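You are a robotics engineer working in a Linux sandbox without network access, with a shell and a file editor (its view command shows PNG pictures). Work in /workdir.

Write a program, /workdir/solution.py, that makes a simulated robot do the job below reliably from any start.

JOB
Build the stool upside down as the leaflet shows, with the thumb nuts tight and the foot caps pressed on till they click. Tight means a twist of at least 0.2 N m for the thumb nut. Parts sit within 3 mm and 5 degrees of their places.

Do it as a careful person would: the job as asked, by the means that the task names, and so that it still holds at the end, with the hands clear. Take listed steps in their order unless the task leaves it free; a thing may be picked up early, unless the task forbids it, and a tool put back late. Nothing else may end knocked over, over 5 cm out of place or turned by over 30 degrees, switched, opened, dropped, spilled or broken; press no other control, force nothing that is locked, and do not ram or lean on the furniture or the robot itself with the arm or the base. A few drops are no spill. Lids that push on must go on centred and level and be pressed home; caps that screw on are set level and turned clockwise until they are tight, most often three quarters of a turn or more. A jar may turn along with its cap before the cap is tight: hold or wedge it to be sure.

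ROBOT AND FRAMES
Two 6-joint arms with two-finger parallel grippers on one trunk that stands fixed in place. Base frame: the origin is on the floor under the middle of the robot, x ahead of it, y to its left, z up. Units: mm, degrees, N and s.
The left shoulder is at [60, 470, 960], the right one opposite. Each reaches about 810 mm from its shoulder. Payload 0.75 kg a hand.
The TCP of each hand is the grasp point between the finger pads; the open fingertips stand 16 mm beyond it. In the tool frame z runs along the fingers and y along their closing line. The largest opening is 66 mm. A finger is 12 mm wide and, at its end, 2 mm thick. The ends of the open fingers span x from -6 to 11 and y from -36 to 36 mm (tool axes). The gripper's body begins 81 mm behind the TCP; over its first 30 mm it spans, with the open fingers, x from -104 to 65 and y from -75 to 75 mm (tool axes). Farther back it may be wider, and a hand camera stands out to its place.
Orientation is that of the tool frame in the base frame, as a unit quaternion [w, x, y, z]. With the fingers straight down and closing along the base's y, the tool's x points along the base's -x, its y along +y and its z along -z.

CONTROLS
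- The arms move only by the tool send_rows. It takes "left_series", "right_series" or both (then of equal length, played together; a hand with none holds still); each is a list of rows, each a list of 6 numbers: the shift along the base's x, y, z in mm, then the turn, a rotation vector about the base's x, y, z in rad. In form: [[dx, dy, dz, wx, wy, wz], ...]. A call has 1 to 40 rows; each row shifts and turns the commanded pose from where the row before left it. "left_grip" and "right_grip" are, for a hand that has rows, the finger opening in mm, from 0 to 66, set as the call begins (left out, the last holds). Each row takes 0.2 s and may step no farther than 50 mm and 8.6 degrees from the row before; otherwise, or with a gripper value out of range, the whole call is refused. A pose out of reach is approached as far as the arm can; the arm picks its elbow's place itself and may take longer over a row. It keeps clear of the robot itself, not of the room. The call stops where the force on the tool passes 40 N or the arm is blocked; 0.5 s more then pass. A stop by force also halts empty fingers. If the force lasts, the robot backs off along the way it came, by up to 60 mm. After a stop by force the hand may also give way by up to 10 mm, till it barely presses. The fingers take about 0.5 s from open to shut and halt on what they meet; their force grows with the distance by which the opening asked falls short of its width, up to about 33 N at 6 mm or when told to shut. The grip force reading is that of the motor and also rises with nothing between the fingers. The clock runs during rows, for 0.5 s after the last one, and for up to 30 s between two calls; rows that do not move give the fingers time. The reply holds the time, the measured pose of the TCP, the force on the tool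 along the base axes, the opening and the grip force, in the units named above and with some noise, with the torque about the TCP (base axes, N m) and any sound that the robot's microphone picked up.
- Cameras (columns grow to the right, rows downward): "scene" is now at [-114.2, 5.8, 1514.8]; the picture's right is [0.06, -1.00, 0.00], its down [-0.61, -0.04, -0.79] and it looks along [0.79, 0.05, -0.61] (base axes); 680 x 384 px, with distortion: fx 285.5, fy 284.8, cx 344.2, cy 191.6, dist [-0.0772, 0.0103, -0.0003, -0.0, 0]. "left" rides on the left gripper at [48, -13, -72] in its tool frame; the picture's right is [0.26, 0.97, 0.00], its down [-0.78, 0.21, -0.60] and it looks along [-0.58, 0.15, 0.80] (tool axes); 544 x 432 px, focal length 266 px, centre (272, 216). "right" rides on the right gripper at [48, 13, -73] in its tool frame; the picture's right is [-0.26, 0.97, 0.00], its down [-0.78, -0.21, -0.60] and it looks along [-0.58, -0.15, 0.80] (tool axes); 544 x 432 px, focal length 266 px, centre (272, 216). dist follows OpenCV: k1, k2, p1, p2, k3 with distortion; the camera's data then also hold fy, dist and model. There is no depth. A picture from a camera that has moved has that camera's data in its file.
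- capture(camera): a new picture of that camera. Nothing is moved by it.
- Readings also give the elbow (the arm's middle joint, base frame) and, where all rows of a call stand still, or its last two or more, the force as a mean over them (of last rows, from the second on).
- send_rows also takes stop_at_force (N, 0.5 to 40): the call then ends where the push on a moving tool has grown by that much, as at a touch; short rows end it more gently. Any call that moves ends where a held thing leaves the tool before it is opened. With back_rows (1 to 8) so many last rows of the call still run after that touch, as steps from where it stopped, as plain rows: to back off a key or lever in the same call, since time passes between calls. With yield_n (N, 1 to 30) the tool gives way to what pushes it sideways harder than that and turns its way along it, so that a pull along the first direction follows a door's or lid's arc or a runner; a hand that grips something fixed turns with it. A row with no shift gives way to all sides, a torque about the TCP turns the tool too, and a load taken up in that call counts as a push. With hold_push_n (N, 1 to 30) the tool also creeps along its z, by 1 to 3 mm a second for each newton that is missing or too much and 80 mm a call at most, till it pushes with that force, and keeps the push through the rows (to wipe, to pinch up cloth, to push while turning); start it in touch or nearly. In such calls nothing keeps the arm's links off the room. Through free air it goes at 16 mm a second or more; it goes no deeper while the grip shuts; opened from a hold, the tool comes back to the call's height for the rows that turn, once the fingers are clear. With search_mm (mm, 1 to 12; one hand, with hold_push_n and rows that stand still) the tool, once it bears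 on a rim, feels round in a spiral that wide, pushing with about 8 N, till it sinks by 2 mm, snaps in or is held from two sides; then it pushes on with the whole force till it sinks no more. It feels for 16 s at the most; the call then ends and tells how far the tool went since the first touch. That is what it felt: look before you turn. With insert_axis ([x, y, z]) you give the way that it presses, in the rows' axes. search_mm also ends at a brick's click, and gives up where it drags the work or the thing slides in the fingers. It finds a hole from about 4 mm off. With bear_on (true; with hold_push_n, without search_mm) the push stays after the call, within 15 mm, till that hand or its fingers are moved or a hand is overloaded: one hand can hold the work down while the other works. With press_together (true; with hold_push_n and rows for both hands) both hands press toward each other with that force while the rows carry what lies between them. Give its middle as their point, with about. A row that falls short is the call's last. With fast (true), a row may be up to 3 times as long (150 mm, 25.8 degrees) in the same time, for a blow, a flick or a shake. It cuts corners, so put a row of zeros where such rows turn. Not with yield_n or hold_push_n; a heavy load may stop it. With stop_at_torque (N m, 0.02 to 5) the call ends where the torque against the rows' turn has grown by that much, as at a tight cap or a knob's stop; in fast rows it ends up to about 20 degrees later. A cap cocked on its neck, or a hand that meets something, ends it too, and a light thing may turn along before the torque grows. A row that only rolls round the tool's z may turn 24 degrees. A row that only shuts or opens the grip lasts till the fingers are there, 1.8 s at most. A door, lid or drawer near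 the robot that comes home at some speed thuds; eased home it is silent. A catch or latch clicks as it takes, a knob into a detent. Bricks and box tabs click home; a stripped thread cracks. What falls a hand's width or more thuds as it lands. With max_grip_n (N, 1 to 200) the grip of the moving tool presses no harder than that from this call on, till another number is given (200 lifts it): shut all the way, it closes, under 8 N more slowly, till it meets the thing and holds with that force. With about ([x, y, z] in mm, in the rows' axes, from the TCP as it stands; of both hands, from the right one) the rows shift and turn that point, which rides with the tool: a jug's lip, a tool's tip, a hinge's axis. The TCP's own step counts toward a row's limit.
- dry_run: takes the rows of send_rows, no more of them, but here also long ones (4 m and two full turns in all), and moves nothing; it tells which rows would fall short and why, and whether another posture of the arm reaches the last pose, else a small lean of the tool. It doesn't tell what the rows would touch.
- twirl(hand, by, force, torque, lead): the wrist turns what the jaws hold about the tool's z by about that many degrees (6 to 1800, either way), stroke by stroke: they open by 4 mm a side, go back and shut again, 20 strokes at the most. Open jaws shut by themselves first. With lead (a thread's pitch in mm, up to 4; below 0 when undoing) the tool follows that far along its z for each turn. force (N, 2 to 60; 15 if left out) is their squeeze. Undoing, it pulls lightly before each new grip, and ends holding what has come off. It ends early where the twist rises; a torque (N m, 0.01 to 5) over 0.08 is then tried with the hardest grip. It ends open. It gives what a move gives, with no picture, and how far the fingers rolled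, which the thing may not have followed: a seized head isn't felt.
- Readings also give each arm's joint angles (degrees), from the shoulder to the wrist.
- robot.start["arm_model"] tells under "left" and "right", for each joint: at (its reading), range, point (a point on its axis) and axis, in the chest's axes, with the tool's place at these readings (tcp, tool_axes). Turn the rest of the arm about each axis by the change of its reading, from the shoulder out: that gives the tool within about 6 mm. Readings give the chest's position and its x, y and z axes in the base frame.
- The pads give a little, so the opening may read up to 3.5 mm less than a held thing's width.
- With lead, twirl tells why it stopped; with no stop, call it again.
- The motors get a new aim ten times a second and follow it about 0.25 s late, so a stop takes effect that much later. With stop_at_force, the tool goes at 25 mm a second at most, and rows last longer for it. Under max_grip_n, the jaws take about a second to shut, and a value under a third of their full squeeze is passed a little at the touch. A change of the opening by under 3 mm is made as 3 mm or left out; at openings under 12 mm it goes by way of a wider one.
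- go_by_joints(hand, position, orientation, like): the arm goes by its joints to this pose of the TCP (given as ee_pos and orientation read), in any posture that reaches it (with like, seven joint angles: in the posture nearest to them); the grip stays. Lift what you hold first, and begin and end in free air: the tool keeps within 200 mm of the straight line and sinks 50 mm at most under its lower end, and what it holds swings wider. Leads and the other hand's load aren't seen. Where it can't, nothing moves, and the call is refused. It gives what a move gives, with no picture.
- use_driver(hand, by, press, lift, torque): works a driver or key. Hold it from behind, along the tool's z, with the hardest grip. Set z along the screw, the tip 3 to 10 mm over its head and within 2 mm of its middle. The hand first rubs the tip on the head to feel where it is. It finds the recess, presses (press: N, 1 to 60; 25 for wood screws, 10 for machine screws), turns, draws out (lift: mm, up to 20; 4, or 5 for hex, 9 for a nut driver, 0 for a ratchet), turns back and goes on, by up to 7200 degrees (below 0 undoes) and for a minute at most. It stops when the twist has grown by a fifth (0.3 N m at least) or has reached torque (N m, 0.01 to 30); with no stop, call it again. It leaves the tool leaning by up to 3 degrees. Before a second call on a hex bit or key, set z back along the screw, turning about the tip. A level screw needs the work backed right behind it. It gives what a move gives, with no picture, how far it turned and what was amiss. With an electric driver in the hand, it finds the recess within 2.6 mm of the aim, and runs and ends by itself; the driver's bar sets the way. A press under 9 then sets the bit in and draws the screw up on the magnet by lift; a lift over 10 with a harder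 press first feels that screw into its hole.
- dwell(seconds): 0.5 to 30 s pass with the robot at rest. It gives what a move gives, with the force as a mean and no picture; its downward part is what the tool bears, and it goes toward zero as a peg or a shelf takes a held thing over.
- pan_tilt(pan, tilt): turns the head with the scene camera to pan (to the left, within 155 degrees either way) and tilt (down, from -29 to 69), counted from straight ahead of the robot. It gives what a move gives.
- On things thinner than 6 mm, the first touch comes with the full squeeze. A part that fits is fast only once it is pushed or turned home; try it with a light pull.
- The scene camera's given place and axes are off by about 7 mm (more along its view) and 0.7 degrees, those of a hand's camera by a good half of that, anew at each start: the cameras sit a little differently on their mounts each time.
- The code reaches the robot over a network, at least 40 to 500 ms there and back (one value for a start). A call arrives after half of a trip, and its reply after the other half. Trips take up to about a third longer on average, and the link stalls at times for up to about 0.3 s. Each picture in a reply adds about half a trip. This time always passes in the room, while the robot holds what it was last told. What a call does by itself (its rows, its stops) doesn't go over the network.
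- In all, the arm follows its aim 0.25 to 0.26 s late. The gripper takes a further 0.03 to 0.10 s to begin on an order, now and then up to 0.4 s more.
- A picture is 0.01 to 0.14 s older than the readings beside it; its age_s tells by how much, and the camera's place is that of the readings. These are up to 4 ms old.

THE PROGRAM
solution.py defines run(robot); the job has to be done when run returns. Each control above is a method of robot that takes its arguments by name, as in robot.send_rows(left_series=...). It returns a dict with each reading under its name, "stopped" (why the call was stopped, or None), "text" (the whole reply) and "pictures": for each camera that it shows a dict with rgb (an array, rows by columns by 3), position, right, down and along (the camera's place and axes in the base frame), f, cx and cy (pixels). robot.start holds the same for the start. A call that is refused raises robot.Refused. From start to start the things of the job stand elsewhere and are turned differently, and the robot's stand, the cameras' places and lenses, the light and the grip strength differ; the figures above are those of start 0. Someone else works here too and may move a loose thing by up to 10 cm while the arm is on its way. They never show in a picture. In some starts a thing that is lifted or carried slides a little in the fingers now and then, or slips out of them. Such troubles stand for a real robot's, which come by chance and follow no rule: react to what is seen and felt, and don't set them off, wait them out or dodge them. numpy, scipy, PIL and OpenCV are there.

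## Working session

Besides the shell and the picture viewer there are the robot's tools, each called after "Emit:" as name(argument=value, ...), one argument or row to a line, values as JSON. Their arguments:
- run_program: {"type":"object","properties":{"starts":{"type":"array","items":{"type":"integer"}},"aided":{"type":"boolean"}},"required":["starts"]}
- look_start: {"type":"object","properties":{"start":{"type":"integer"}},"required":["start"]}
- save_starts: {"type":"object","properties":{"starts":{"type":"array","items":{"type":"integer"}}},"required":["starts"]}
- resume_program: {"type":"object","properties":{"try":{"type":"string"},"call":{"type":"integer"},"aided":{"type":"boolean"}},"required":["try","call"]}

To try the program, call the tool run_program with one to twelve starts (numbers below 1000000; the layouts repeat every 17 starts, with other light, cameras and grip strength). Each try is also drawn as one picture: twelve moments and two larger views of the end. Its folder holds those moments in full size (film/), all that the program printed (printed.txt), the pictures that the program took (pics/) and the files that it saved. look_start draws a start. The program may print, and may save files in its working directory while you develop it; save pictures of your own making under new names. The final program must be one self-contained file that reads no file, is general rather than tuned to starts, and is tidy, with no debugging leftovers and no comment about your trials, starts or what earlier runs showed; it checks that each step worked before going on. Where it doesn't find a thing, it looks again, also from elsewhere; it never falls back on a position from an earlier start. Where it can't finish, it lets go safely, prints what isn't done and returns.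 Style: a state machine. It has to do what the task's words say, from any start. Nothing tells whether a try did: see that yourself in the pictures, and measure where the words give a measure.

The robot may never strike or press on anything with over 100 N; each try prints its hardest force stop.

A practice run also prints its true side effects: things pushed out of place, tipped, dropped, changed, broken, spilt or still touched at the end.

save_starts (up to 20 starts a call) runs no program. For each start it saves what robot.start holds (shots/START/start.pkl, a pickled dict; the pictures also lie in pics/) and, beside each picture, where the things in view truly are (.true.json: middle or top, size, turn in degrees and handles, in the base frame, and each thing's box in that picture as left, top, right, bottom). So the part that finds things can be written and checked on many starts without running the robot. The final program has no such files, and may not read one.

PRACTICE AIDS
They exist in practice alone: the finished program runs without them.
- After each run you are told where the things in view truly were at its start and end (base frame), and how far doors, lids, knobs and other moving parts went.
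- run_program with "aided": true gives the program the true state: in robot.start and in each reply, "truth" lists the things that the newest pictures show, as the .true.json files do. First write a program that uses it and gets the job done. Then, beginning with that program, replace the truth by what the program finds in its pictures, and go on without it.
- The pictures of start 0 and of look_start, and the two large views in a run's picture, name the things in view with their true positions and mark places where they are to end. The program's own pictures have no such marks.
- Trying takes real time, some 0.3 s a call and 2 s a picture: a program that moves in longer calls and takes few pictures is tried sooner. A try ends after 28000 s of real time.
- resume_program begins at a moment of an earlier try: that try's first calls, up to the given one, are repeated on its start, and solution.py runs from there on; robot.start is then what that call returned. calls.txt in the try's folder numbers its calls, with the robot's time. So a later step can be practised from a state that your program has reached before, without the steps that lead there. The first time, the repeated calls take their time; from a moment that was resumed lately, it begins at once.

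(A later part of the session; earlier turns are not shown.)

```bash
cd /workdir; cat src/b_pic.py src/c_fit.py src/f_find.py; cat dev/harness.py dev/lib.py dev/build.py
```

```text
# ---------------------------------------------------------------- pictures

TABLE_CHROMA = np.array([-0.17, -0.10])


class Picture:
    """A pinhole picture, with the likelihood of each material at each pixel."""

    def __init__(self, data, cast=None):
        self.f = float(data["f"])
        self.centre = np.array([data["cx"], data["cy"]]) - 0.5
        axes = np.array([data["right"], data["down"], data["along"]], float).T
        self.given = Pose(Rotation.from_matrix(axes).as_matrix(), data["position"])
        self.pose = self.given
        rgb = np.asarray(data["rgb"])
        self.size = np.array(rgb.shape[1::-1])
        if data.get("dist") is not None:
            lens = np.array([[self.f, 0, self.centre[0]], [0, data.get("fy", self.f), self.centre[1]], [0, 0, 1]])
            ideal = lens.copy()
            ideal[1, 1] = self.f
            rgb = cv2.undistort(rgb, lens, np.asarray(data["dist"], float), None, ideal)
        self.rgb = rgb.astype(np.float32)
        self.smooth = cv2.GaussianBlur(self.rgb, (0, 0), 0.6)
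        self.blocked, self.claimed = np.zeros((2,) + rgb.shape[:2], np.uint8)
        self._sort_colours(cast)

    def _sort_colours(self, cast):
        soft = cv2.GaussianBlur(self.rgb, (0, 0), 0.9) + 4
        chroma = np.log(soft[..., [0, 2]] / soft[..., 1:2])
        self.grey = soft.mean(2)
        guess = TABLE_CHROMA + ((0.0, -0.09) if cast is None else cast)
        lit = (self.grey > 45) & (chroma[..., 0] < guess[0] + 0.09)
        greens = chroma[lit & (np.linalg.norm(chroma - guess, axis=2) < 0.17)]
        self.cast = guess - TABLE_CHROMA
        if len(greens) > 4000:
            guess = np.median(greens, 0)
            self.cast = np.median(greens[np.linalg.norm(greens - guess, axis=1) < 0.07], 0) - TABLE_CHROMA
        red, blue = np.moveaxis(chroma - self.cast.astype(np.float32), 2, 0)
        green = sigmoid((-red - 0.075) / 0.02)
        self.bluish = blue > 0.08
        wood = sigmoid((red - 0.10) / 0.025) * sigmoid((red + 0.52 * blue) / 0.018)
        gold = sigmoid((-blue - 0.17) / 0.03) * sigmoid((red + 0.03) / 0.025) * (1 - wood)
        neutral = np.clip(1 - green - wood - gold, 0, 1)
        self.level = float(np.percentile(self.grey[green > 0.5], 70)) if np.sum(green > 0.5) > 4000 else 110.0
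        light = np.clip(np.log(4 * self.grey / self.level) / 1.5, 0, 1)
        hued = np.maximum(green, (wood + gold) * sigmoid((self.grey - 24) / 2))
        self.paint = {"green": green, "wood": wood, "gold": gold, "steel": neutral * (0.3 + 0.7 * light),
                      "black": (1 - hued) * (1 - 0.5 * light ** 2), "dark": -np.log(self.grey) / 1.2}

    def project(self, points, pose=None):
        seen = (pose or self.pose).inv(points)
        return seen[..., :2] / np.maximum(seen[..., 2:], 1e-3) * self.f + self.centre

    def rays(self, pixels):
        flat = (np.asarray(pixels, float) - self.centre) / self.f
        return np.concatenate([flat, np.ones_like(flat[..., :1])], -1) @ self.pose.r.T

    def on_level(self, pixels, z):
        rays = self.rays(pixels)
        return self.pose.t + rays * ((z - self.pose.t[2]) / np.minimum(rays[..., 2:], -1e-3))

    def shows(self, pixels, margin=3):
        inside = np.all((pixels > margin) & (pixels < self.size - 1 - margin), -1)
        return inside & (read_at(self.blocked, pixels) == 0)

    def cover(self, mask, corners, margin=2):
        """Marks in the mask what a convex thing with these corners covers."""
        seen = self.pose.inv(corners)
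        if np.sum(seen[:, 2] > 5) < 3:
            return
        seen[:, 2] = np.maximum(seen[:, 2], 5)
        hull = cv2.convexHull(np.clip(self.project(self.pose(seen)), -2e4, 2e4).round().astype(np.int32))
        cv2.fillConvexPoly(mask, hull, 1)
        cv2.polylines(mask, [hull], True, 1, 2 * margin + 1)

    def seek(self, pixels, normals, outline, paint, reach):
        """How far along each normal the edge lies, and how far that is to be trusted."""
        steps = np.arange(-reach - 4, reach + 4.01, 0.5)
        line = pixels[:, None] + steps[None, :, None] * normals[:, None]
        across = normals[:, None, ::-1] * (0.9, -0.9)
        colour = sum(read_at(self.smooth, line + k * across) for k in (-1, 0, 1)) / 3
        slope = np.linalg.norm(np.gradient(colour, 0.5, axis=1), axis=2)
        strength = slope / np.sqrt(colour.mean(2) + 20)
        inner = np.cumsum(read_at(self.paint[paint], line), 1)
        drop = np.zeros_like(inner)
        drop[:, 6:-6] = (2 * inner[:, 6:-6] - inner[:, :-12] - inner[:, 12:]) / 6
        peak = (slope >= np.roll(slope, 1, 1)) & (slope > np.roll(slope, -1, 1)) & (abs(steps) <= reach)
        clear = strength / (strength + 0.8)
        merit = np.where(outline[:, None], np.clip(drop - 0.12, 0, 0.6) / 0.6 * np.sqrt(clear), 0.7 * clear * (strength > 0.3))
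        merit = merit * peak * (1 - 0.5 * (steps / reach) ** 2)
        best = np.clip(merit.argmax(1), 2, len(steps) - 3)
        rows = np.arange(len(pixels))
        before, top, after = (slope[rows, best + k] for k in (-2, 0, 2))
        shift = steps[best] + np.clip(0.5 * (after - before) / np.maximum(2 * top - before - after, 1e-6), -0.5, 0.5)
        usable = self.shows(pixels + normals * shift[:, None])
        return shift, merit[rows, best] * usable


def read_at(image, pixels):
    flat = np.asarray(pixels, np.float32).reshape(-1, 2)
    count = len(flat)
    padded = np.zeros((count // 1024 + 1, 1024, 2), np.float32)
    padded.reshape(-1, 2)[:count] = flat
    values = cv2.remap(image, padded, None, cv2.INTER_LINEAR, borderMode=cv2.BORDER_REPLICATE)
    return values.reshape((-1,) + image.shape[2:])[:count].reshape(np.shape(pixels)[:-1] + image.shape[2:])


# ---------------------------------------------------------------- fitting shapes to pictures

class Edges:
    """Points on a shape's edges, each with the line in a picture on which it was found."""

    def __init__(self, picture, shape, pose, reach, screens=(), step=3.0):
        eye = pose.inv(picture.pose.t)
        found = [self._sample(part, eye, picture.f / step) for part in shape]
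        self.part = np.concatenate([np.full(len(f[0]), k) for k, f in enumerate(found)])
        self.edge, self.along, self.points, tangents, self.outline = (np.concatenate(c) for c in zip(*found))
        world = pose(self.points)
        self.pixels = picture.project(world)
        keep = picture.shows(self.pixels) & (picture.pose.inv(world)[:, 2] > 15)
        for other, place in [(shape, pose), *screens]:
            index = np.flatnonzero(keep)
            local, other_eye = place.inv(world[index]), place.inv(picture.pose.t)
            for part in other:
                if isinstance(part, Solid):
                    keep[index[part.hides(local, other_eye)]] = False
        ahead = picture.project(pose(self.points + 0.05 * tangents))
        normals = unit((ahead - self.pixels)[:, ::-1] * (1, -1))
        inward = np.array([part.centre for part in shape])[self.part] - self.points
        inward = picture.project(pose(self.points + 0.05 * unit(inward))) - self.pixels
        self.normals = normals * -np.sign(np.sum(normals * inward, 1))[:, None]
        self.shift, self.weight = np.zeros((2, len(world)))
        self._keep(keep)
        paints = np.array([part.paint for part in shape])[self.part]
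        for paint in np.unique(paints):
            k = paints == paint
            self.shift[k], self.weight[k] = picture.seek(self.pixels[k], self.normals[k], self.outline[k], paint, reach)
        self.expected = len(self.points)
        self._keep(self.weight > 0.05)
        self.pixels = self.pixels + self.normals * self.shift[:, None]

    @staticmethod
    def _sample(part, eye, density):
        index, outline = part.edges(eye)
        a, b = part.starts[index], part.ends[index]
        length = np.minimum(np.linalg.norm(unit(a - eye) - unit(b - eye), axis=1) * density, 60)
        ends = np.cumsum(length)
        total = length.sum()
        count = max(int(total), min(int(2.5 * total), 20))
        marks = (np.arange(count) + 0.5) * total / max(count, 1)
        k = np.searchsorted(ends, marks)
        along = 1 - (ends[k] - marks) / length[k]
        return index[k], along, a[k] + along[:, None] * (b - a)[k], unit(b - a)[k], outline[k]

    def _keep(self, keep):
        for name in ("part", "edge", "along", "points", "outline", "pixels", "normals", "shift", "weight"):
            setattr(self, name, getattr(self, name)[keep])

    def misfit(self, picture, pose, camera=None):
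        return np.sum((picture.project(pose(self.points), camera) - self.pixels) * self.normals, 1)

    def support(self, picture, pose):
        """The share of the edges in view that the picture bears out."""
        return np.sum((abs(self.misfit(picture, pose)) < 1.0) & (self.weight > 0.2)) / max(self.expected, 1)

    def equations(self, picture, pose, scale):
        """Normal equations for a shift and turn of the shape; a common thickening of its outline is left free."""
        world = pose(self.points)
        seen = picture.pose.inv(world)
        slope = np.c_[self.normals, -np.sum(self.normals * seen[:, :2], 1) / seen[:, 2]] * picture.f / seen[:, 2:]
        slope = slope @ picture.pose.r.T
        rows = np.c_[slope, np.cross(world - pose.t, slope), self.outline]
        misfit = self.misfit(picture, pose)
        weight = self.weight / (1 + (misfit / scale) ** 2) / (0.6 * max(scale, 0.5)) ** 2
        weight *= (1 + len(weight) / 12) ** -0.6
        normal, pull = rows.T @ (rows * weight[:, None]), rows.T @ (weight * misfit)
        share = normal[:6, 6] / (normal[6, 6] + 0.25 ** -2)
        return normal[:6, :6] - np.outer(share, normal[6, :6]), pull[:6] - share * pull[6]


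# ---------------------------------------------------------------- spotting things in a picture

def tint(picture, paint, points):
    """From 1 where the picture shows this paint at these points to -1 where it shows another; 0 where it can't tell."""
    pixels = picture.project(points)
    shade = read_at(picture.paint[paint], pixels) * (read_at(picture.claimed, pixels) == 0)
    return np.clip(3 * shade - 1, -1, 1) * picture.shows(pixels)


def claim(picture, things):
    """Sets aside the pixels that these things account for."""
    picture.claimed[:] = 0
    for thing in things:
        for box in thing.kind.boxes:
            picture.cover(picture.claimed, thing.place(grid(*box)), 1)


def likeness(picture, kind, pose):
    """How well the colours in the picture suit a thing at this pose, up to 1."""
    return (tint(picture, kind.paint, pose(kind.inside)).mean(-1) - tint(picture, kind.paint, pose(kind.outside)).mean(-1)) / 2


def shine(picture, kind, pose):
    """How much lighter than its surroundings a thing at this pose is, as a logarithm."""
    inside, outside = (np.median(read_at(picture.grey, picture.project(pose(points)))) for points in (kind.inside, kind.outside))
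    return math.log(inside / outside)


def spot(picture, kind, area, level, least):
    """Likely poses of upright things of this kind in an area (x0, x1, y0, y1) at this height, the likeliest first."""
    probes = np.vstack([kind.inside, kind.outside])
    weights = np.r_[np.full(len(kind.inside), 0.5 / len(kind.inside)), np.full(len(kind.outside), -0.5 / len(kind.outside))]
    radius = np.linalg.norm(probes[:, :2], axis=1).max()
    step = float(np.clip(radius / 30, 2.5, 5))
    pad = int(radius / step) + 1
    xs, ys = (np.arange(low - pad * step, high + pad * step, step) for low, high in np.reshape(area, (2, 2)))
    floor = np.stack(np.meshgrid(xs, ys, [level], indexing="ij"), -1)[:, :, 0]
    layers = {z: tint(picture, kind.paint, floor + z * Z).astype(np.float32) for z in np.unique(probes[:, 2])}
    rows, columns = len(xs) - 2 * pad, len(ys) - 2 * pad
    yaws = np.arange(0, kind.period, math.degrees(2 * step / radius)) if radius > 40 else np.zeros(1)
    best, best_yaw = np.full((2, rows, columns), -1, np.float32)
    for yaw in yaws:
        places = np.round(probes @ about(2, yaw).T[:, :2] / step).astype(int) + pad
        total = np.zeros((rows, columns), np.float32)
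        for (i, j), z, weight in zip(places, probes[:, 2], weights.tolist()):
            total += weight * layers[z][i:i + rows, j:j + columns]
        best_yaw[total > best] = yaw
        best = np.maximum(best, total)
    found = []
    apart = 1.4 * np.min(np.ptp(kind.corners, axis=0)[:2]) / 2 + 4
    for i, j in sorted(np.argwhere((best == ndimage.maximum_filter(best, 5)) & (best > least)), key=lambda k: -best[tuple(k)]):
        pose = Pose.flat(*floor[i + pad, j + pad], best_yaw[i, j])
        if all(np.linalg.norm(pose.t - other.t) > apart for other in found):
            found.append(pose)
    return found


def fit_alone(picture, kind, pose, sigmas, screens=()):
    """Fits one shape to a picture whose camera is known. Returns its pose, its support, and how close the fit is."""
    start = pose
    prior = np.diag(1 / np.square(np.maximum(sigmas, 1e-6)))
    for reach in (5, 3, 2, 2):
        edges = Edges(picture, kind.shape, pose, reach, screens, 2.0)
        if edges.expected < 12 or len(edges.points) < 5:
            return pose, 0.0, 0.0
        for scale in (0.5, 0.3):
            normal, pull = edges.equations(picture, pose, reach * scale)
            pose = pose.nudged(-np.linalg.solve(normal + prior, pull + prior @ pose.minus(start)))
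    closeness = np.sum(np.sqrt(edges.weight) * np.exp(-(edges.misfit(picture, pose) / 0.6) ** 2)) / edges.expected
    return pose, edges.support(picture, pose), closeness


def hole_depth(picture, pose):
    """How much darker the middle of a nut's top is than the face around it."""
    ring, middle = (read_at(picture.paint["dark"], picture.project(pose(along(circle(r), NUT_TOP, 12)))) for r in (8, 1.2))
    return np.percentile(middle, 70) - np.percentile(ring, 75)


def coarse_turn(picture, things, reach):
    """The turn of the camera, of so many degrees at most, after which the colours suit these things best; and if they do."""
    best = np.zeros(3)
    for step in (reach / 5, reach / 20):
        turns = best + np.radians(step) * grid(*[range(-5, 6)] * 3)
        moved = Pose(turn(turns).swapaxes(-1, -2), picture.pose.t) * Pose(None, -picture.pose.t)
        score = sum(likeness(picture, t.kind, moved * t.place) * len(t.kind.inside) for t in things)
        best = turns[np.argmax(score - 150 * np.sum(turns ** 2, 1))]
    return best, score.max() > 30


def table_outline(picture):
    """The corners of the green table top."""
    green = ((picture.paint["green"] > 0.5) & ~picture.bluish & (picture.grey > 0.3 * picture.level)).astype(np.uint8)
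    _, labels, stats, _ = cv2.connectedComponentsWithStats(cv2.morphologyEx(green, cv2.MORPH_OPEN, np.ones((5, 5))))
    areas = stats[1:, cv2.CC_STAT_AREA]
    pixels = np.argwhere(np.isin(labels, 1 + np.flatnonzero(areas > 0.3 * areas.max())))[:, ::-1]
    hull = cv2.convexHull(pixels.astype(np.int32))[:, 0]
    return picture.on_level(hull, TABLE_Z)[:, :2].astype(np.float32)


def grain(picture, seat):
    """Above zero where the wood's grain runs along the seat's x, below where it runs along its y."""
    marks = np.arange(-120.0, 121, 3)
    pixels = picture.project(seat(grid(marks, marks, [SEAT_TOP]))).reshape(len(marks), -1, 2)
    shade = cv2.GaussianBlur(read_at(picture.paint["dark"], pixels), (0, 0), 0.8)
    shown = ndimage.binary_erosion(picture.shows(pixels), iterations=3)
    if shown.sum() < 1000:
        return 0.0
    along_x, along_y = (np.median(abs(slope[shown])) for slope in np.gradient(shade))
    return np.log(along_y / along_x) * shown.mean()

# ---- development harness (not part of the final program)
import pickle, builtins, time, sys, types, os, traceback
np.set_printoptions(precision=2,suppress=True,linewidth=250)
RESUME=None; STOP_AT=None
class _S: calls=0; pics=0; now=0.; truth=[]; looks=0; cpu=0.
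def dbg(*a):
    with open('dbg.txt','a') as f: builtins.print('%4d %6.1f'%(_S.calls,_S.now),*a,file=f)
def extra(r): return [l for l in r['text'].split('\n') if l and not l.startswith(('left_','right_','time','chest','head','stops so far')) and 'joints allow a turn' not in l]
def dbg_look(cell,p,near,support):
    os.makedirs('looks',exist_ok=True)
    k=2; im=cv2.resize(np.clip(255*(p.rgb/255)**.75,0,255).astype('uint8'),None,fx=k,fy=k,interpolation=cv2.INTER_CUBIC)
    for t in cell.world.things:
        if not t.shape: continue
        pts=[]
        for part in t.shape:
            pts.append(Edges._sample(part,t.place.inv(p.pose.t),p.f/5.)[2])
        W=t.place(np.vstack(pts)); W=W[p.pose.inv(W)[:,2]>15]
        if not len(W): continue
        u=p.project(W); u=((u[p.shows(u)]+.5)*k).astype(int); s=support.get(t)
        im[u[:,1],u[:,0]]=(255,255,255) if s is None else (0,255,255) if s>.45 else (255,0,255)
    cv2.putText(im,str(_S.calls),(5,25),0,.8,(255,255,0),2)
    cv2.imwrite('looks/%04d.jpg'%_S.calls,im[...,::-1],[cv2.IMWRITE_JPEG_QUALITY,88])
class Tap:
    def __init__(s,robot):
        s._r=robot; s.start=robot.start; s.Refused=robot.Refused; pickle.dump(robot.start,open('start.pkl','wb'))
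    def __getattr__(s,name):
        if name.startswith('_'): raise AttributeError(name)
        f=getattr(s._r,name)
        def call(**kw):
            try: r=f(**kw)
            except s.Refused as e: _S.calls+=1; dbg('    >> REFUSED',name,e); raise
            _S.calls+=1; _S.now=r.get('time',_S.now)
            if r.get('truth'): _S.truth=r['truth']
            keep={k:v for k,v in r.items() if k!='pictures'}
            if name=='capture': keep['pictures']={c:{k:(cv2.imencode('.png',v)[1] if k=='rgb' and KEEP_PICS else None if k=='rgb' else v) for k,v in d.items()} for c,d in r['pictures'].items()}
            with open('calls.pkl','ab') as fh: pickle.dump((_S.calls,name,kw,keep),fh)
            if name not in('capture','dry_run') and extra(r): dbg('    >>',name,extra(r))
            return r
        return call
KEEP_PICS=False
class _P(pickle.Pickler):
    def persistent_id(s,o):
        if isinstance(o,Tap): return ('robot',)
        if isinstance(o,type) and globals().get(o.__name__) is o and not o.__module__.startswith(('scipy','numpy')): return ('g',o.__name__)
        if isinstance(o,enum.Enum): return ('e',type(o).__name__,o.name)
        if isinstance(o,Kind): return ('g',next(k for k,v in globals().items() if v is o))
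def save_state(obj,tag=''):
    os.makedirs('states',exist_ok=True)
    with open('states/%d.pkl'%_S.calls,'wb') as f: _P(f).dump((_S.calls,_S.now,obj))
    dbg('===',tag,'cpu %.0f'%time.process_time(),time.strftime('%H:%M:%S'))
    if STOP_AT and STOP_AT(obj): obj.state=State.GIVE_UP; obj.give_up=lambda:State.GIVE_UP
def load_state(path,robot):
    class U(pickle.Unpickler):
        def persistent_load(s,i): return robot if i[0]=='robot' else globals()[i[1]] if i[0]=='g' else globals()[i[1]][i[2]]
    _S.calls,_S.now,obj=U(open(path,'rb')).load(); return obj
def resume(robot):
    job=load_state(RESUME,robot)
    if 'PATCH' in globals(): PATCH(job)
    job.run()
def D(t): return t*[1,1,1,57.3,57.3,57.3]
import glob,pickle,json,os,sys
for _f in sorted(glob.glob('/workdir/src/[a-x]_*.py')): exec(compile(open(_f).read(),_f,'exec'))
exec(open("/workdir/dev/models.py").read())
np.set_printoptions(precision=2,suppress=True,linewidth=200)
def q2R(q): return Rotation.from_quat([q[1],q[2],q[3],q[0]]).as_matrix()
def crude_block(p):
    m=(p.paint['finger']>0.5).astype('uint8'); m=cv2.morphologyEx(m,cv2.MORPH_OPEN,np.ones((5,5)))
    n,l,st,_=cv2.connectedComponentsWithStats(m)
    p.blocked=cv2.dilate(np.isin(l,[i for i in range(1,n) if st[i,4]>9000]).astype('uint8'),np.ones((9,9)))
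def draw(p,items,k=2,cam=None):
    im=cv2.resize(p.rgb.astype('uint8'),None,fx=k,fy=k,interpolation=cv2.INTER_CUBIC)
    for e,pose in items:
        uv=p.project(pose(e.points),cam); r=e.misfit(p,pose,cam)
        for u,rr in zip(uv,r):
            x,y=((u+.5)*k).astype(int)
            if 0<=x<im.shape[1] and 0<=y<im.shape[0]: im[y,x]=(0,255,255) if abs(rr)<.7 else (255,0,255)
    return im
def tile(ims,out,cols=2,rot=True):
    ims=[i[::-1,::-1] if rot else i for i in ims]
    h=max(i.shape[0] for i in ims);w=max(i.shape[1] for i in ims);rows=(len(ims)+cols-1)//cols
    W=np.zeros((h*rows,w*cols,3),'uint8')
    for j,i in enumerate(ims): W[j//cols*h:j//cols*h+i.shape[0],j%cols*w:j%cols*w+i.shape[1]]=i
    cv2.imwrite(out,W[...,::-1])
def load_views(run):
    L=pickle.load(open(run+'/log.pkl','rb')); V=[]; last=L[0][1]
    for tag,r in L:
        if 'left_ee_pos' in r: last=r; ltag=tag
        if tag=='cap':
            for c,d in r['pictures'].items():
                if c!='scene': V.append((c,d,last,ltag))
    return L,V
def cam_fit(p,bodies,scheds=((30,12),(20,6),(10,3),(5,1.5),(3,.7),(3,.5)),sig=np.r_[15,15,15,.08,.08,.08]):
    P0=p.pose
    for reach,sc in scheds:
        E=[(Edges(p,[q for q in m if reach<12 or q.paint!='steel'],ps,reach,[b for b in bodies if b[0] is not m or b[1] is not ps]),ps) for m,ps in bodies]
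        base=p.pose; w=np.concatenate([e.weight for e,_ in E])**.5
        def res(x):
            c=base.nudged(x); r=np.concatenate([e.misfit(p,ps,c) for e,ps in E])/sc
            return np.r_[w*np.sign(r)*np.sqrt(np.log1p(r*r)),c.minus(P0)/sig]
        p.pose=base.nudged(optimize.least_squares(res,np.zeros(6),x_scale=[1,1,1,.005,.005,.005],max_nfev=12).x)
    return E
def zoom(p,items,centre,half=(45,35),k=8,found=True):
    x0,y0=(np.array(centre)-half).astype(int); w,h=2*half[0],2*half[1]
    A=np.array([[1/k,0,x0+.5/k-.5],[0,1/k,y0+.5/k-.5]])
    im=cv2.warpAffine(p.rgb,A,(w*k,h*k),flags=cv2.INTER_CUBIC|cv2.WARP_INVERSE_MAP); im=np.clip(255*(np.clip(im,0,255)/255)**.8,0,255).astype('uint8')
    T=lambda u:tuple(int(round(a)) for a in (u-(x0,y0)+.5)*k-.5)
    for e,pose in items:
        for u,m in zip(p.project(pose(e.points)),e.pixels):
            if abs(u-centre).max()<400:
                if found: cv2.circle(im,T(m),1,(255,0,255),-1)
                cv2.circle(im,T(u),1,(0,255,255),-1)
    return im
def calls(run):
    out=[]; f=open(f'/workdir/runs/{run}/calls.pkl','rb')
    while True:
        try: out.append(pickle.load(f))
        except EOFError: return out
def pics_of(run):
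    return [(kw['camera'],r['pictures'][kw['camera']]) for _,n,kw,r in calls(run) if n=='capture']
def paintmap(p):
    im=np.zeros(p.rgb.shape)
    for k,c in dict(green=(0,110,0),wood=(200,60,0),gold=(255,230,0),steel=(150,150,150)).items(): im+=p.paint[k][...,None]*c
    b=p.paint['black'][...,None]; return np.clip(im*(1-b)+b*np.array([0,60,255]),0,255).astype('uint8')
def gam(p): return np.clip(255*(p.rgb/255)**.7,0,255).astype('uint8')
def track(run):
    """per call: hand, q before, q after, aim before, aim after, aim path, reply"""
    out=[]; cmd={}; q={}
    sh={n:np.array([60,470*s,960.]) for n,s in SIDES.items()}; sg={n:np.array([-s,1,1,-s,1,-s]) for n,s in SIDES.items()}
    for c,n,kw,r in calls(run):
        if n=='capture': continue
        new={h:solve_joints(sh[h],quaternion_pose(r[h+'_ee_pos'],r[h+'_orientation']),np.array(r[h+'_joint angles'])[[0,1,3,4,5,6]]*sg[h]) for h in SIDES}
        if n=='go_by_joints': h=kw['hand']; cmd[h]=quaternion_pose(kw['position'],kw['orientation'])
        elif n=='send_rows':
            h='left' if 'left_series' in kw else 'right'
            if h in cmd and h in q:
                path=[solve_joints(sh[h],cmd[h],q[h])]
                for row in kw[h+'_series']: cmd[h]=cmd[h].nudged(np.array(row)); path.append(solve_joints(sh[h],cmd[h],path[-1]))
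                out.append(dict(c=c,h=h,q0=q[h],q=new[h],path=np.array(path),r=r,kw=kw,sh=sh[h]))
        q=new
    return out
def load_job(run,call):
    import enum
    g=globals()
    class U(pickle.Unpickler):
        def persistent_load(s,i): return None if i[0]=='robot' else g[i[1]] if i[0]=='g' else g[i[1]][i[2]]
    return U(open(f'/workdir/runs/{run}/states/{call}.pkl','rb')).load()[2]
def pic_at(run,call):
    k=[c for c,n,kw,r in calls(run) if n=='capture'].index(call)
    f=[f for f in sorted(glob.glob(f'/workdir/runs/{run}/pics/*.json'),key=lambda f:int(os.path.basename(f).split('_')[0])) if not os.path.basename(f).startswith('000')][k]; d=json.load(open(f)); d['rgb']=cv2.imread(f[:-4]+'png')[...,::-1]; return d
def reply_at(run,call): return next(r for c,n,kw,r in calls(run) if c==call)
def dbg(*a): pass
def dbg_look(*a): pass
def D(t): return t*[1,1,1,57.3,57.3,57.3]
"""python3 dev/build.py final | dev [script.py] : writes solution.py"""
import sys,glob,re
src=''.join(open(f).read() for f in sorted(glob.glob('/workdir/src/[a-z]_*.py')))
if sys.argv[1]=='final':
    src=''.join(l for l in src.splitlines(True) if not l.rstrip().endswith('#DBG'))
else:
    src+=open('/workdir/dev/harness.py').read()
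    for f in sys.argv[2:]: src+='\n'+(open(f).read() if f.endswith('.py') else f)
open('/workdir/solution.py','w').write(src); compile(src,'solution.py','exec'); print(len(src.splitlines()),'lines')
```

```bash
cd /workdir; cat dev/t8.py dev/t9.py dev/top.py; cat /tmp/a.py
```

```text
"""offline: plan the whole job on the surveyed worlds"""
exec(open('/workdir/dev/lib.py').read())
import time
VERB='-v' in sys.argv
def dbg(*a):
    if VERB and a[0].strip() in('direct','strokes'): print('    ',*a)
def surveyed(s):
    run='023_start%d'%s; start=pickle.load(open(f'runs/{run}/start.pkl','rb'))
    w=World(); arms={n:Arm(n,start,w.belief) for n in SIDES}
    for a in arms.values(): a.find_mount(Picture(start['pictures'][a.name]))
    for _,n,kw,r in calls(run):
        if n!='capture':
            for a in arms.values(): a.read(r)
            continue
        d=r['pictures'][kw['camera']]
        if kw['camera']=='scene':
            p=Picture(d); cam=Thing(p.given); w.belief.add(cam,spread(5,.5)); w.chart(p); w.study(p,cam,1500)
        else:
            a=arms[kw['camera']]; w.study(a.develop(d),a.camera,620)
    return w,list(arms.values()),start
def go(w,arm,tool,width,held=None):
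    beads=hand_beads(arm,width); up=None
    if held: beads=np.vstack([beads,thing_beads(held.kind,held.pose)]); up=held.pose.r[:,2] if held.kind is LEG else None
    q=arm.joints_for(tool,None); t0=time.time(); r=Route(Room.of(w),arm,q,beads,up); n=len(r.path(32 if up is not None else 48)); arm.q=q; arm.correct(0)
    return '[%d rows gap %.0f %.1fs]'%(n,r.gaps.min(),time.time()-t0)
def do(w,arms,m,t0):
    a,t,h=m.arm,m.thing,HANDLING[m.thing.kind]; dt=time.time()-t0
    if m.cost>WORST_COST: print('  IMPOSSIBLE',t.kind.name,t.place.t); return False
    out=''
    for o in arms:
        if o is not a and not o.parked: out+='P'+go(w,o,Pose(about(2,20*o.side)@DOWN,(300,600*o.side,1060)),40); o.parked=True
    a.parked=False; p0=t.place
    out+=go(w,a,p0*m.grasp*Pose(None,-h.standoff*Z),h.opening); q1=a.joints_for(p0*m.grasp,None)
    a.q=a.joints_for((p0*m.grasp).shifted((h.entry+22)*Z),None); a.correct(0); t.bearer,t.pose=a,m.grasp.inv
    out+=go(w,a,m.goal.shifted((h.entry+26)*Z)*m.grasp,h.width,t); q2=a.joints_for(m.goal*m.grasp,None)
    a.q=a.joints_for(m.goal*m.grasp*Pose(None,-h.standoff*Z),None); a.correct(0)
    w.lay(t,m.goal,RESTING)
    if m.slot: m.slot.thing=t; t.loose=False
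    tilt=np.degrees(np.arcsin(-m.grasp.r[2,0]))
    print('  %-6s %s cost %4.1f tilt %3.0f'%(t.kind.name,a.name[0],m.cost,tilt),p0.t[:2].round(),'->',m.goal.t[:2].round(),'slot' if m.slot else 'SPOT','j3 %.0f %.0f j6 %.0f %.0f'%(q1[2],q2[2],q1[5],q2[5]),'%.1fs'%dt,out); return True
def plan_all(w,arms,pl,slots,kinds=(LEG,STRAP,WASHER,NUT,CAP)):
    print('seat',w.seat.place.t.round(),'%.0f'%wrap(w.seat.place.yaw,90),'reach %.0f'%pl.stud_reach(np.zeros(3)))
    for _ in range(8):
        if pl.stud_reach(np.zeros(3))<=NUT_REACH: break
        t0=time.time(); shift,way=pl.seat_shift(); print('  shift',shift,[t.kind.name for t in way],'%.0f'%pl.stud_reach(shift))
        if way: do(w,arms,pl.to_spot(way[0],keep_out=lambda p,room:pl.swept_gap(p[None],1.2*shift)<room+25),t0)
        else: w.seat.pose=w.seat.pose.shifted(shift); break
    for kind in kinds:
        for _ in range(12):
            things=[t for t in w.of(kind) if t.loose]; free=[s for s in slots if s.kind is kind and not s.thing]
            if not things or not free: break
            t0=time.time(); m=pl.next_move(things,free)
            try:
                if not do(w,arms,m,t0): break
            except Upset as e: print('  UPSET',e,kind.name,m.cost); break
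            if kind is NUT and m.slot:
                t0=time.time(); a,tool,ang=pl.strokes(m.thing); print('       strokes',a.name[0],'tilt %.0f'%(180-tool.lean),ang,'%.1fs'%(time.time()-t0),'j3 %.0f'%a.joints_for(tool,None)[2])
if __name__=='__main__':
  for s in [int(a) for a in sys.argv[1:] if a.isdigit()] or (102,103,104,107,110,112,115,118):
    w,arms,start=surveyed(s); print(s,end=' ')
    plan_all(w,arms,Planner(w,arms,start),stool_slots(w.grain))
"""offline: plan the whole job on worlds made from the truth"""
import sys
exec(open('/workdir/dev/t8.py').read().split("if __name__")[0])
TR=pickle.load(open('/workdir/dev/truth.pkl','rb'))
K={'tie strap':STRAP,'gold stool leg':LEG,'thumb nut':NUT,'foot cap':CAP,'stool seat':SEAT,'washer':WASHER}
def true_world(k):
    start=pickle.load(open(f'/workdir/shots/{k}/start.pkl','rb')) if os.path.exists(f'/workdir/shots/{k}/start.pkl') else None
    start=pickle.load(open('/workdir/runs/024_start3/start.pkl','rb'))
    w=World(); arms=[Arm(n,start,w.belief) for n in SIDES]
    for a in arms: a.find_mount(Picture(start['pictures'][a.name]))
    L=pickle.load(open(glob.glob(f'/workdir/runs/00[45]_start{k}/log.pkl')[0],'rb'))
    w.chart(Picture(L[-1][1]['pictures']['scene']))
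    for t in sorted([t for t in TR[k] if t['name'] in K],key=lambda t:t['name']!='stool seat'):
        kind=K[t['name']]; p=Pose.flat(*t['centre'][:2],t['foot_top_z'][0],t['yaw'])
        if kind is LEG: p=p*Pose(None,(-40,-40,0))
        w.add(kind,p,RESTING)
    S=w.of(STRAP); 
    for s in S: w.add(REST,s.place.shifted(-REST_TOP*Z),np.zeros(6))
    W=np.array([t.place.t for t in w.of(WASHER)]); d=np.linalg.svd(W-W.mean(0))[2][0]
    w.add(RACK,Pose.flat(*W.mean(0)[:2],740,heading(d)),RESTING); w.grain=1
    return w,arms,start
def go(w,arm,tool,width,held=None):
    beads=hand_beads(arm,width); up=None; arm.load=0
    if held:
        beads=np.vstack([beads,thing_beads(held.kind,held.pose)]); up=held.pose.r[:,2] if held.kind is LEG else None
        arm.load,arm.load_at=HANDLING[held.kind].weight,held.pose(HANDLING[held.kind].centre)
        low=arm.joints_for(arm.place.shifted(-(HANDLING[held.kind].entry+22)*Z),None); high=arm.q; arm.q=low; arm.q=arm.within_strength([high])[0]; arm.correct(0)
    q=arm.joints_for(tool,None); t0=time.time(); b0=arm.burden(arm.q); r=Route(Room.of(w),arm,q,beads,up); n=len(r.path(32 if up is not None else 48))
    miss=np.linalg.norm(arm.true_pose(r.q[-1]).t-tool.t); arm.q=q; arm.correct(0)
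    s='[%d gap %.0f%s]'%(n,r.gaps.min(),' B %.1f %.1f miss %.0f q3 %.0f q5 %.0f..%.0f'%(b0,arm.burden(q),miss,r.q[:,2].min(),r.q[:,4].min(),r.q[:,4].max()) if up is not None else ''); arm.load=0
    return s
if __name__=='__main__':
  KINDS=(LEG,) if '-l' in sys.argv else (LEG,STRAP,WASHER,NUT,CAP)
  for k in [int(a) for a in sys.argv[1:] if a.isdigit()] or range(17):
    w,arms,start=true_world(k); print(k,end=' ')
    plan_all(w,arms,Planner(w,arms,start),stool_slots(w.grain),KINDS)
import sys
exec(open('/workdir/dev/t9.py').read().split("if __name__")[0])
def top(w,label='',k=.3):
    im=np.full((int(800*k),int(1520*k),3),255,'uint8'); P=lambda p:np.c_[(760-p[:,1])*k,(980-p[:,0])*k].astype(np.int32)
    cv2.fillPoly(im,[P(w.outline)],(225,240,225))
    for s in (1,-1): cv2.circle(im,tuple(P(np.array([[60,470*s]]))[0].tolist()),int(510*k),(255,0,0),1)
    for t in w.things:
        col={LEG:(200,160,0),SEAT:(170,110,70),STRAP:(0,0,0),NUT:(0,0,255),CAP:(200,0,200),WASHER:(120,120,120),RACK:(230,180,130),REST:(230,180,130),LEAFLET:(150,200,230)}[t.kind]
        for b in t.kind.boxes[::-1]:
            c=t.place(grid(*b)); cv2.fillConvexPoly(im,cv2.convexHull(P(c)),(255,0,0) if t.kind is LEG and b[2,1]>100 else col)
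    cv2.putText(im,label,(3,18),0,.6,(0,0,0),2); return im
if __name__=='__main__':
    tile([top(true_world(k)[0],str(k)) for k in range(17)],'/tmp/m.png',3,False)
exec(open('/workdir/dev/lib.py').read())
T=pickle.load(open('dev/truth.pkl','rb'))
print(set(t['name'] for t in T[0]))
for k in range(17):
    out=[]
    for t in T[k]:
        if 'leg' in t['name']:
            R=about(2,t['yaw']); p=np.array(t['centre'])-R@[40,40,0]; 
            rs=[np.linalg.norm(p[:2]-(60,s*470)) for s in (1,-1)]; s=(1,-1)[int(np.argmin(rs))]
            out.append('(%4.0f,%4.0f) r%3.0f a%3.0f'%(p[0],p[1],min(rs),wrap(t['yaw']-heading(p[:2]-(60,s*470)),90)))
    print('%2d'%k,*sorted(out,key=lambda o:o.split('r')[1]))
```

```bash
cd /workdir; sed -i "s/read().split(\"if __name__\")\[0\])/read().rsplit(\"if __name__\",1)[0])/" dev/top.py; time python3 dev/top.py; python3 /tmp/a.py
```

```text
{'gold stool leg', 'washer', 'stool seat', 'foot cap', 'thumb nut', 'tie strap'}
 0 ( 524,-471) r464 a 10 ( 656, 548) r601 a 25 ( 661,-171) r672 a-25 ( 756, 401) r699 a-20
 1 ( 554,-292) r526 a 41 ( 588, 391) r534 a 16 ( 606, 505) r547 a -4 ( 646,-122) r682 a 43
 2 ( 569, 358) r521 a  0 ( 643,-199) r643 a 27 ( 733,-329) r688 a -7 ( 809, 354) r758 a -7
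 3 ( 481,-367) r434 a 22 ( 565, 345) r520 a  9 ( 592,-316) r554 a-31 ( 624, 509) r566 a 39
 4 ( 629, 360) r580 a 15 ( 568, 118) r618 a-19 ( 687,-334) r641 a-35 ( 786,-531) r729 a-17
 5 ( 551, 583) r504 a-34 ( 591, 428) r532 a 22 ( 490, -93) r572 a-44 ( 706,-207) r698 a-18
 6 ( 512, 402) r458 a 37 ( 517,-311) r483 a -8 ( 650, 328) r606 a 24 ( 738,-425) r679 a -4
 7 ( 497,-305) r468 a  7 ( 546, 282) r521 a  5 ( 665, 428) r606 a 27 ( 636,-250) r616 a 29
 8 ( 439,-398) r386 a -6 ( 474, 347) r432 a-18 ( 606,-329) r564 a-15 ( 752, 275) r719 a-32
 9 ( 414,-573) r368 a-12 ( 619, 191) r625 a 12 ( 688,-314) r647 a 38 ( 790, 284) r753 a-44
10 ( 498, 458) r438 a  1 ( 525,-330) r485 a 43 ( 679,-359) r629 a-18 ( 693, 327) r649 a  3
11 ( 647,-379) r594 a-13 ( 685,-502) r626 a-38 ( 613, 151) r638 a 38 ( 741, 299) r702 a -6
12 ( 461,-305) r434 a-33 ( 599, 373) r548 a-41 ( 586, 175) r603 a-34 ( 659,-392) r604 a 26
13 ( 483, 439) r424 a -7 ( 610,-248) r594 a-36 ( 625, 205) r625 a 32 ( 706,-422) r648 a 24
14 ( 602, 299) r568 a  6 ( 649,-443) r590 a  5 ( 673, 224) r660 a 30 ( 791,-340) r743 a-27
15 ( 324,-549) r276 a-27 ( 569, 384) r516 a-12 ( 589,-492) r530 a 30 ( 517, 199) r532 a-25
16 ( 575, 421) r518 a 15 ( 581, 639) r548 a 21 ( 635,-303) r598 a 25 ( 536, -95) r606 a-37
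real	0m8.497s
user	0m7.852s
sys	0m1.027s
```

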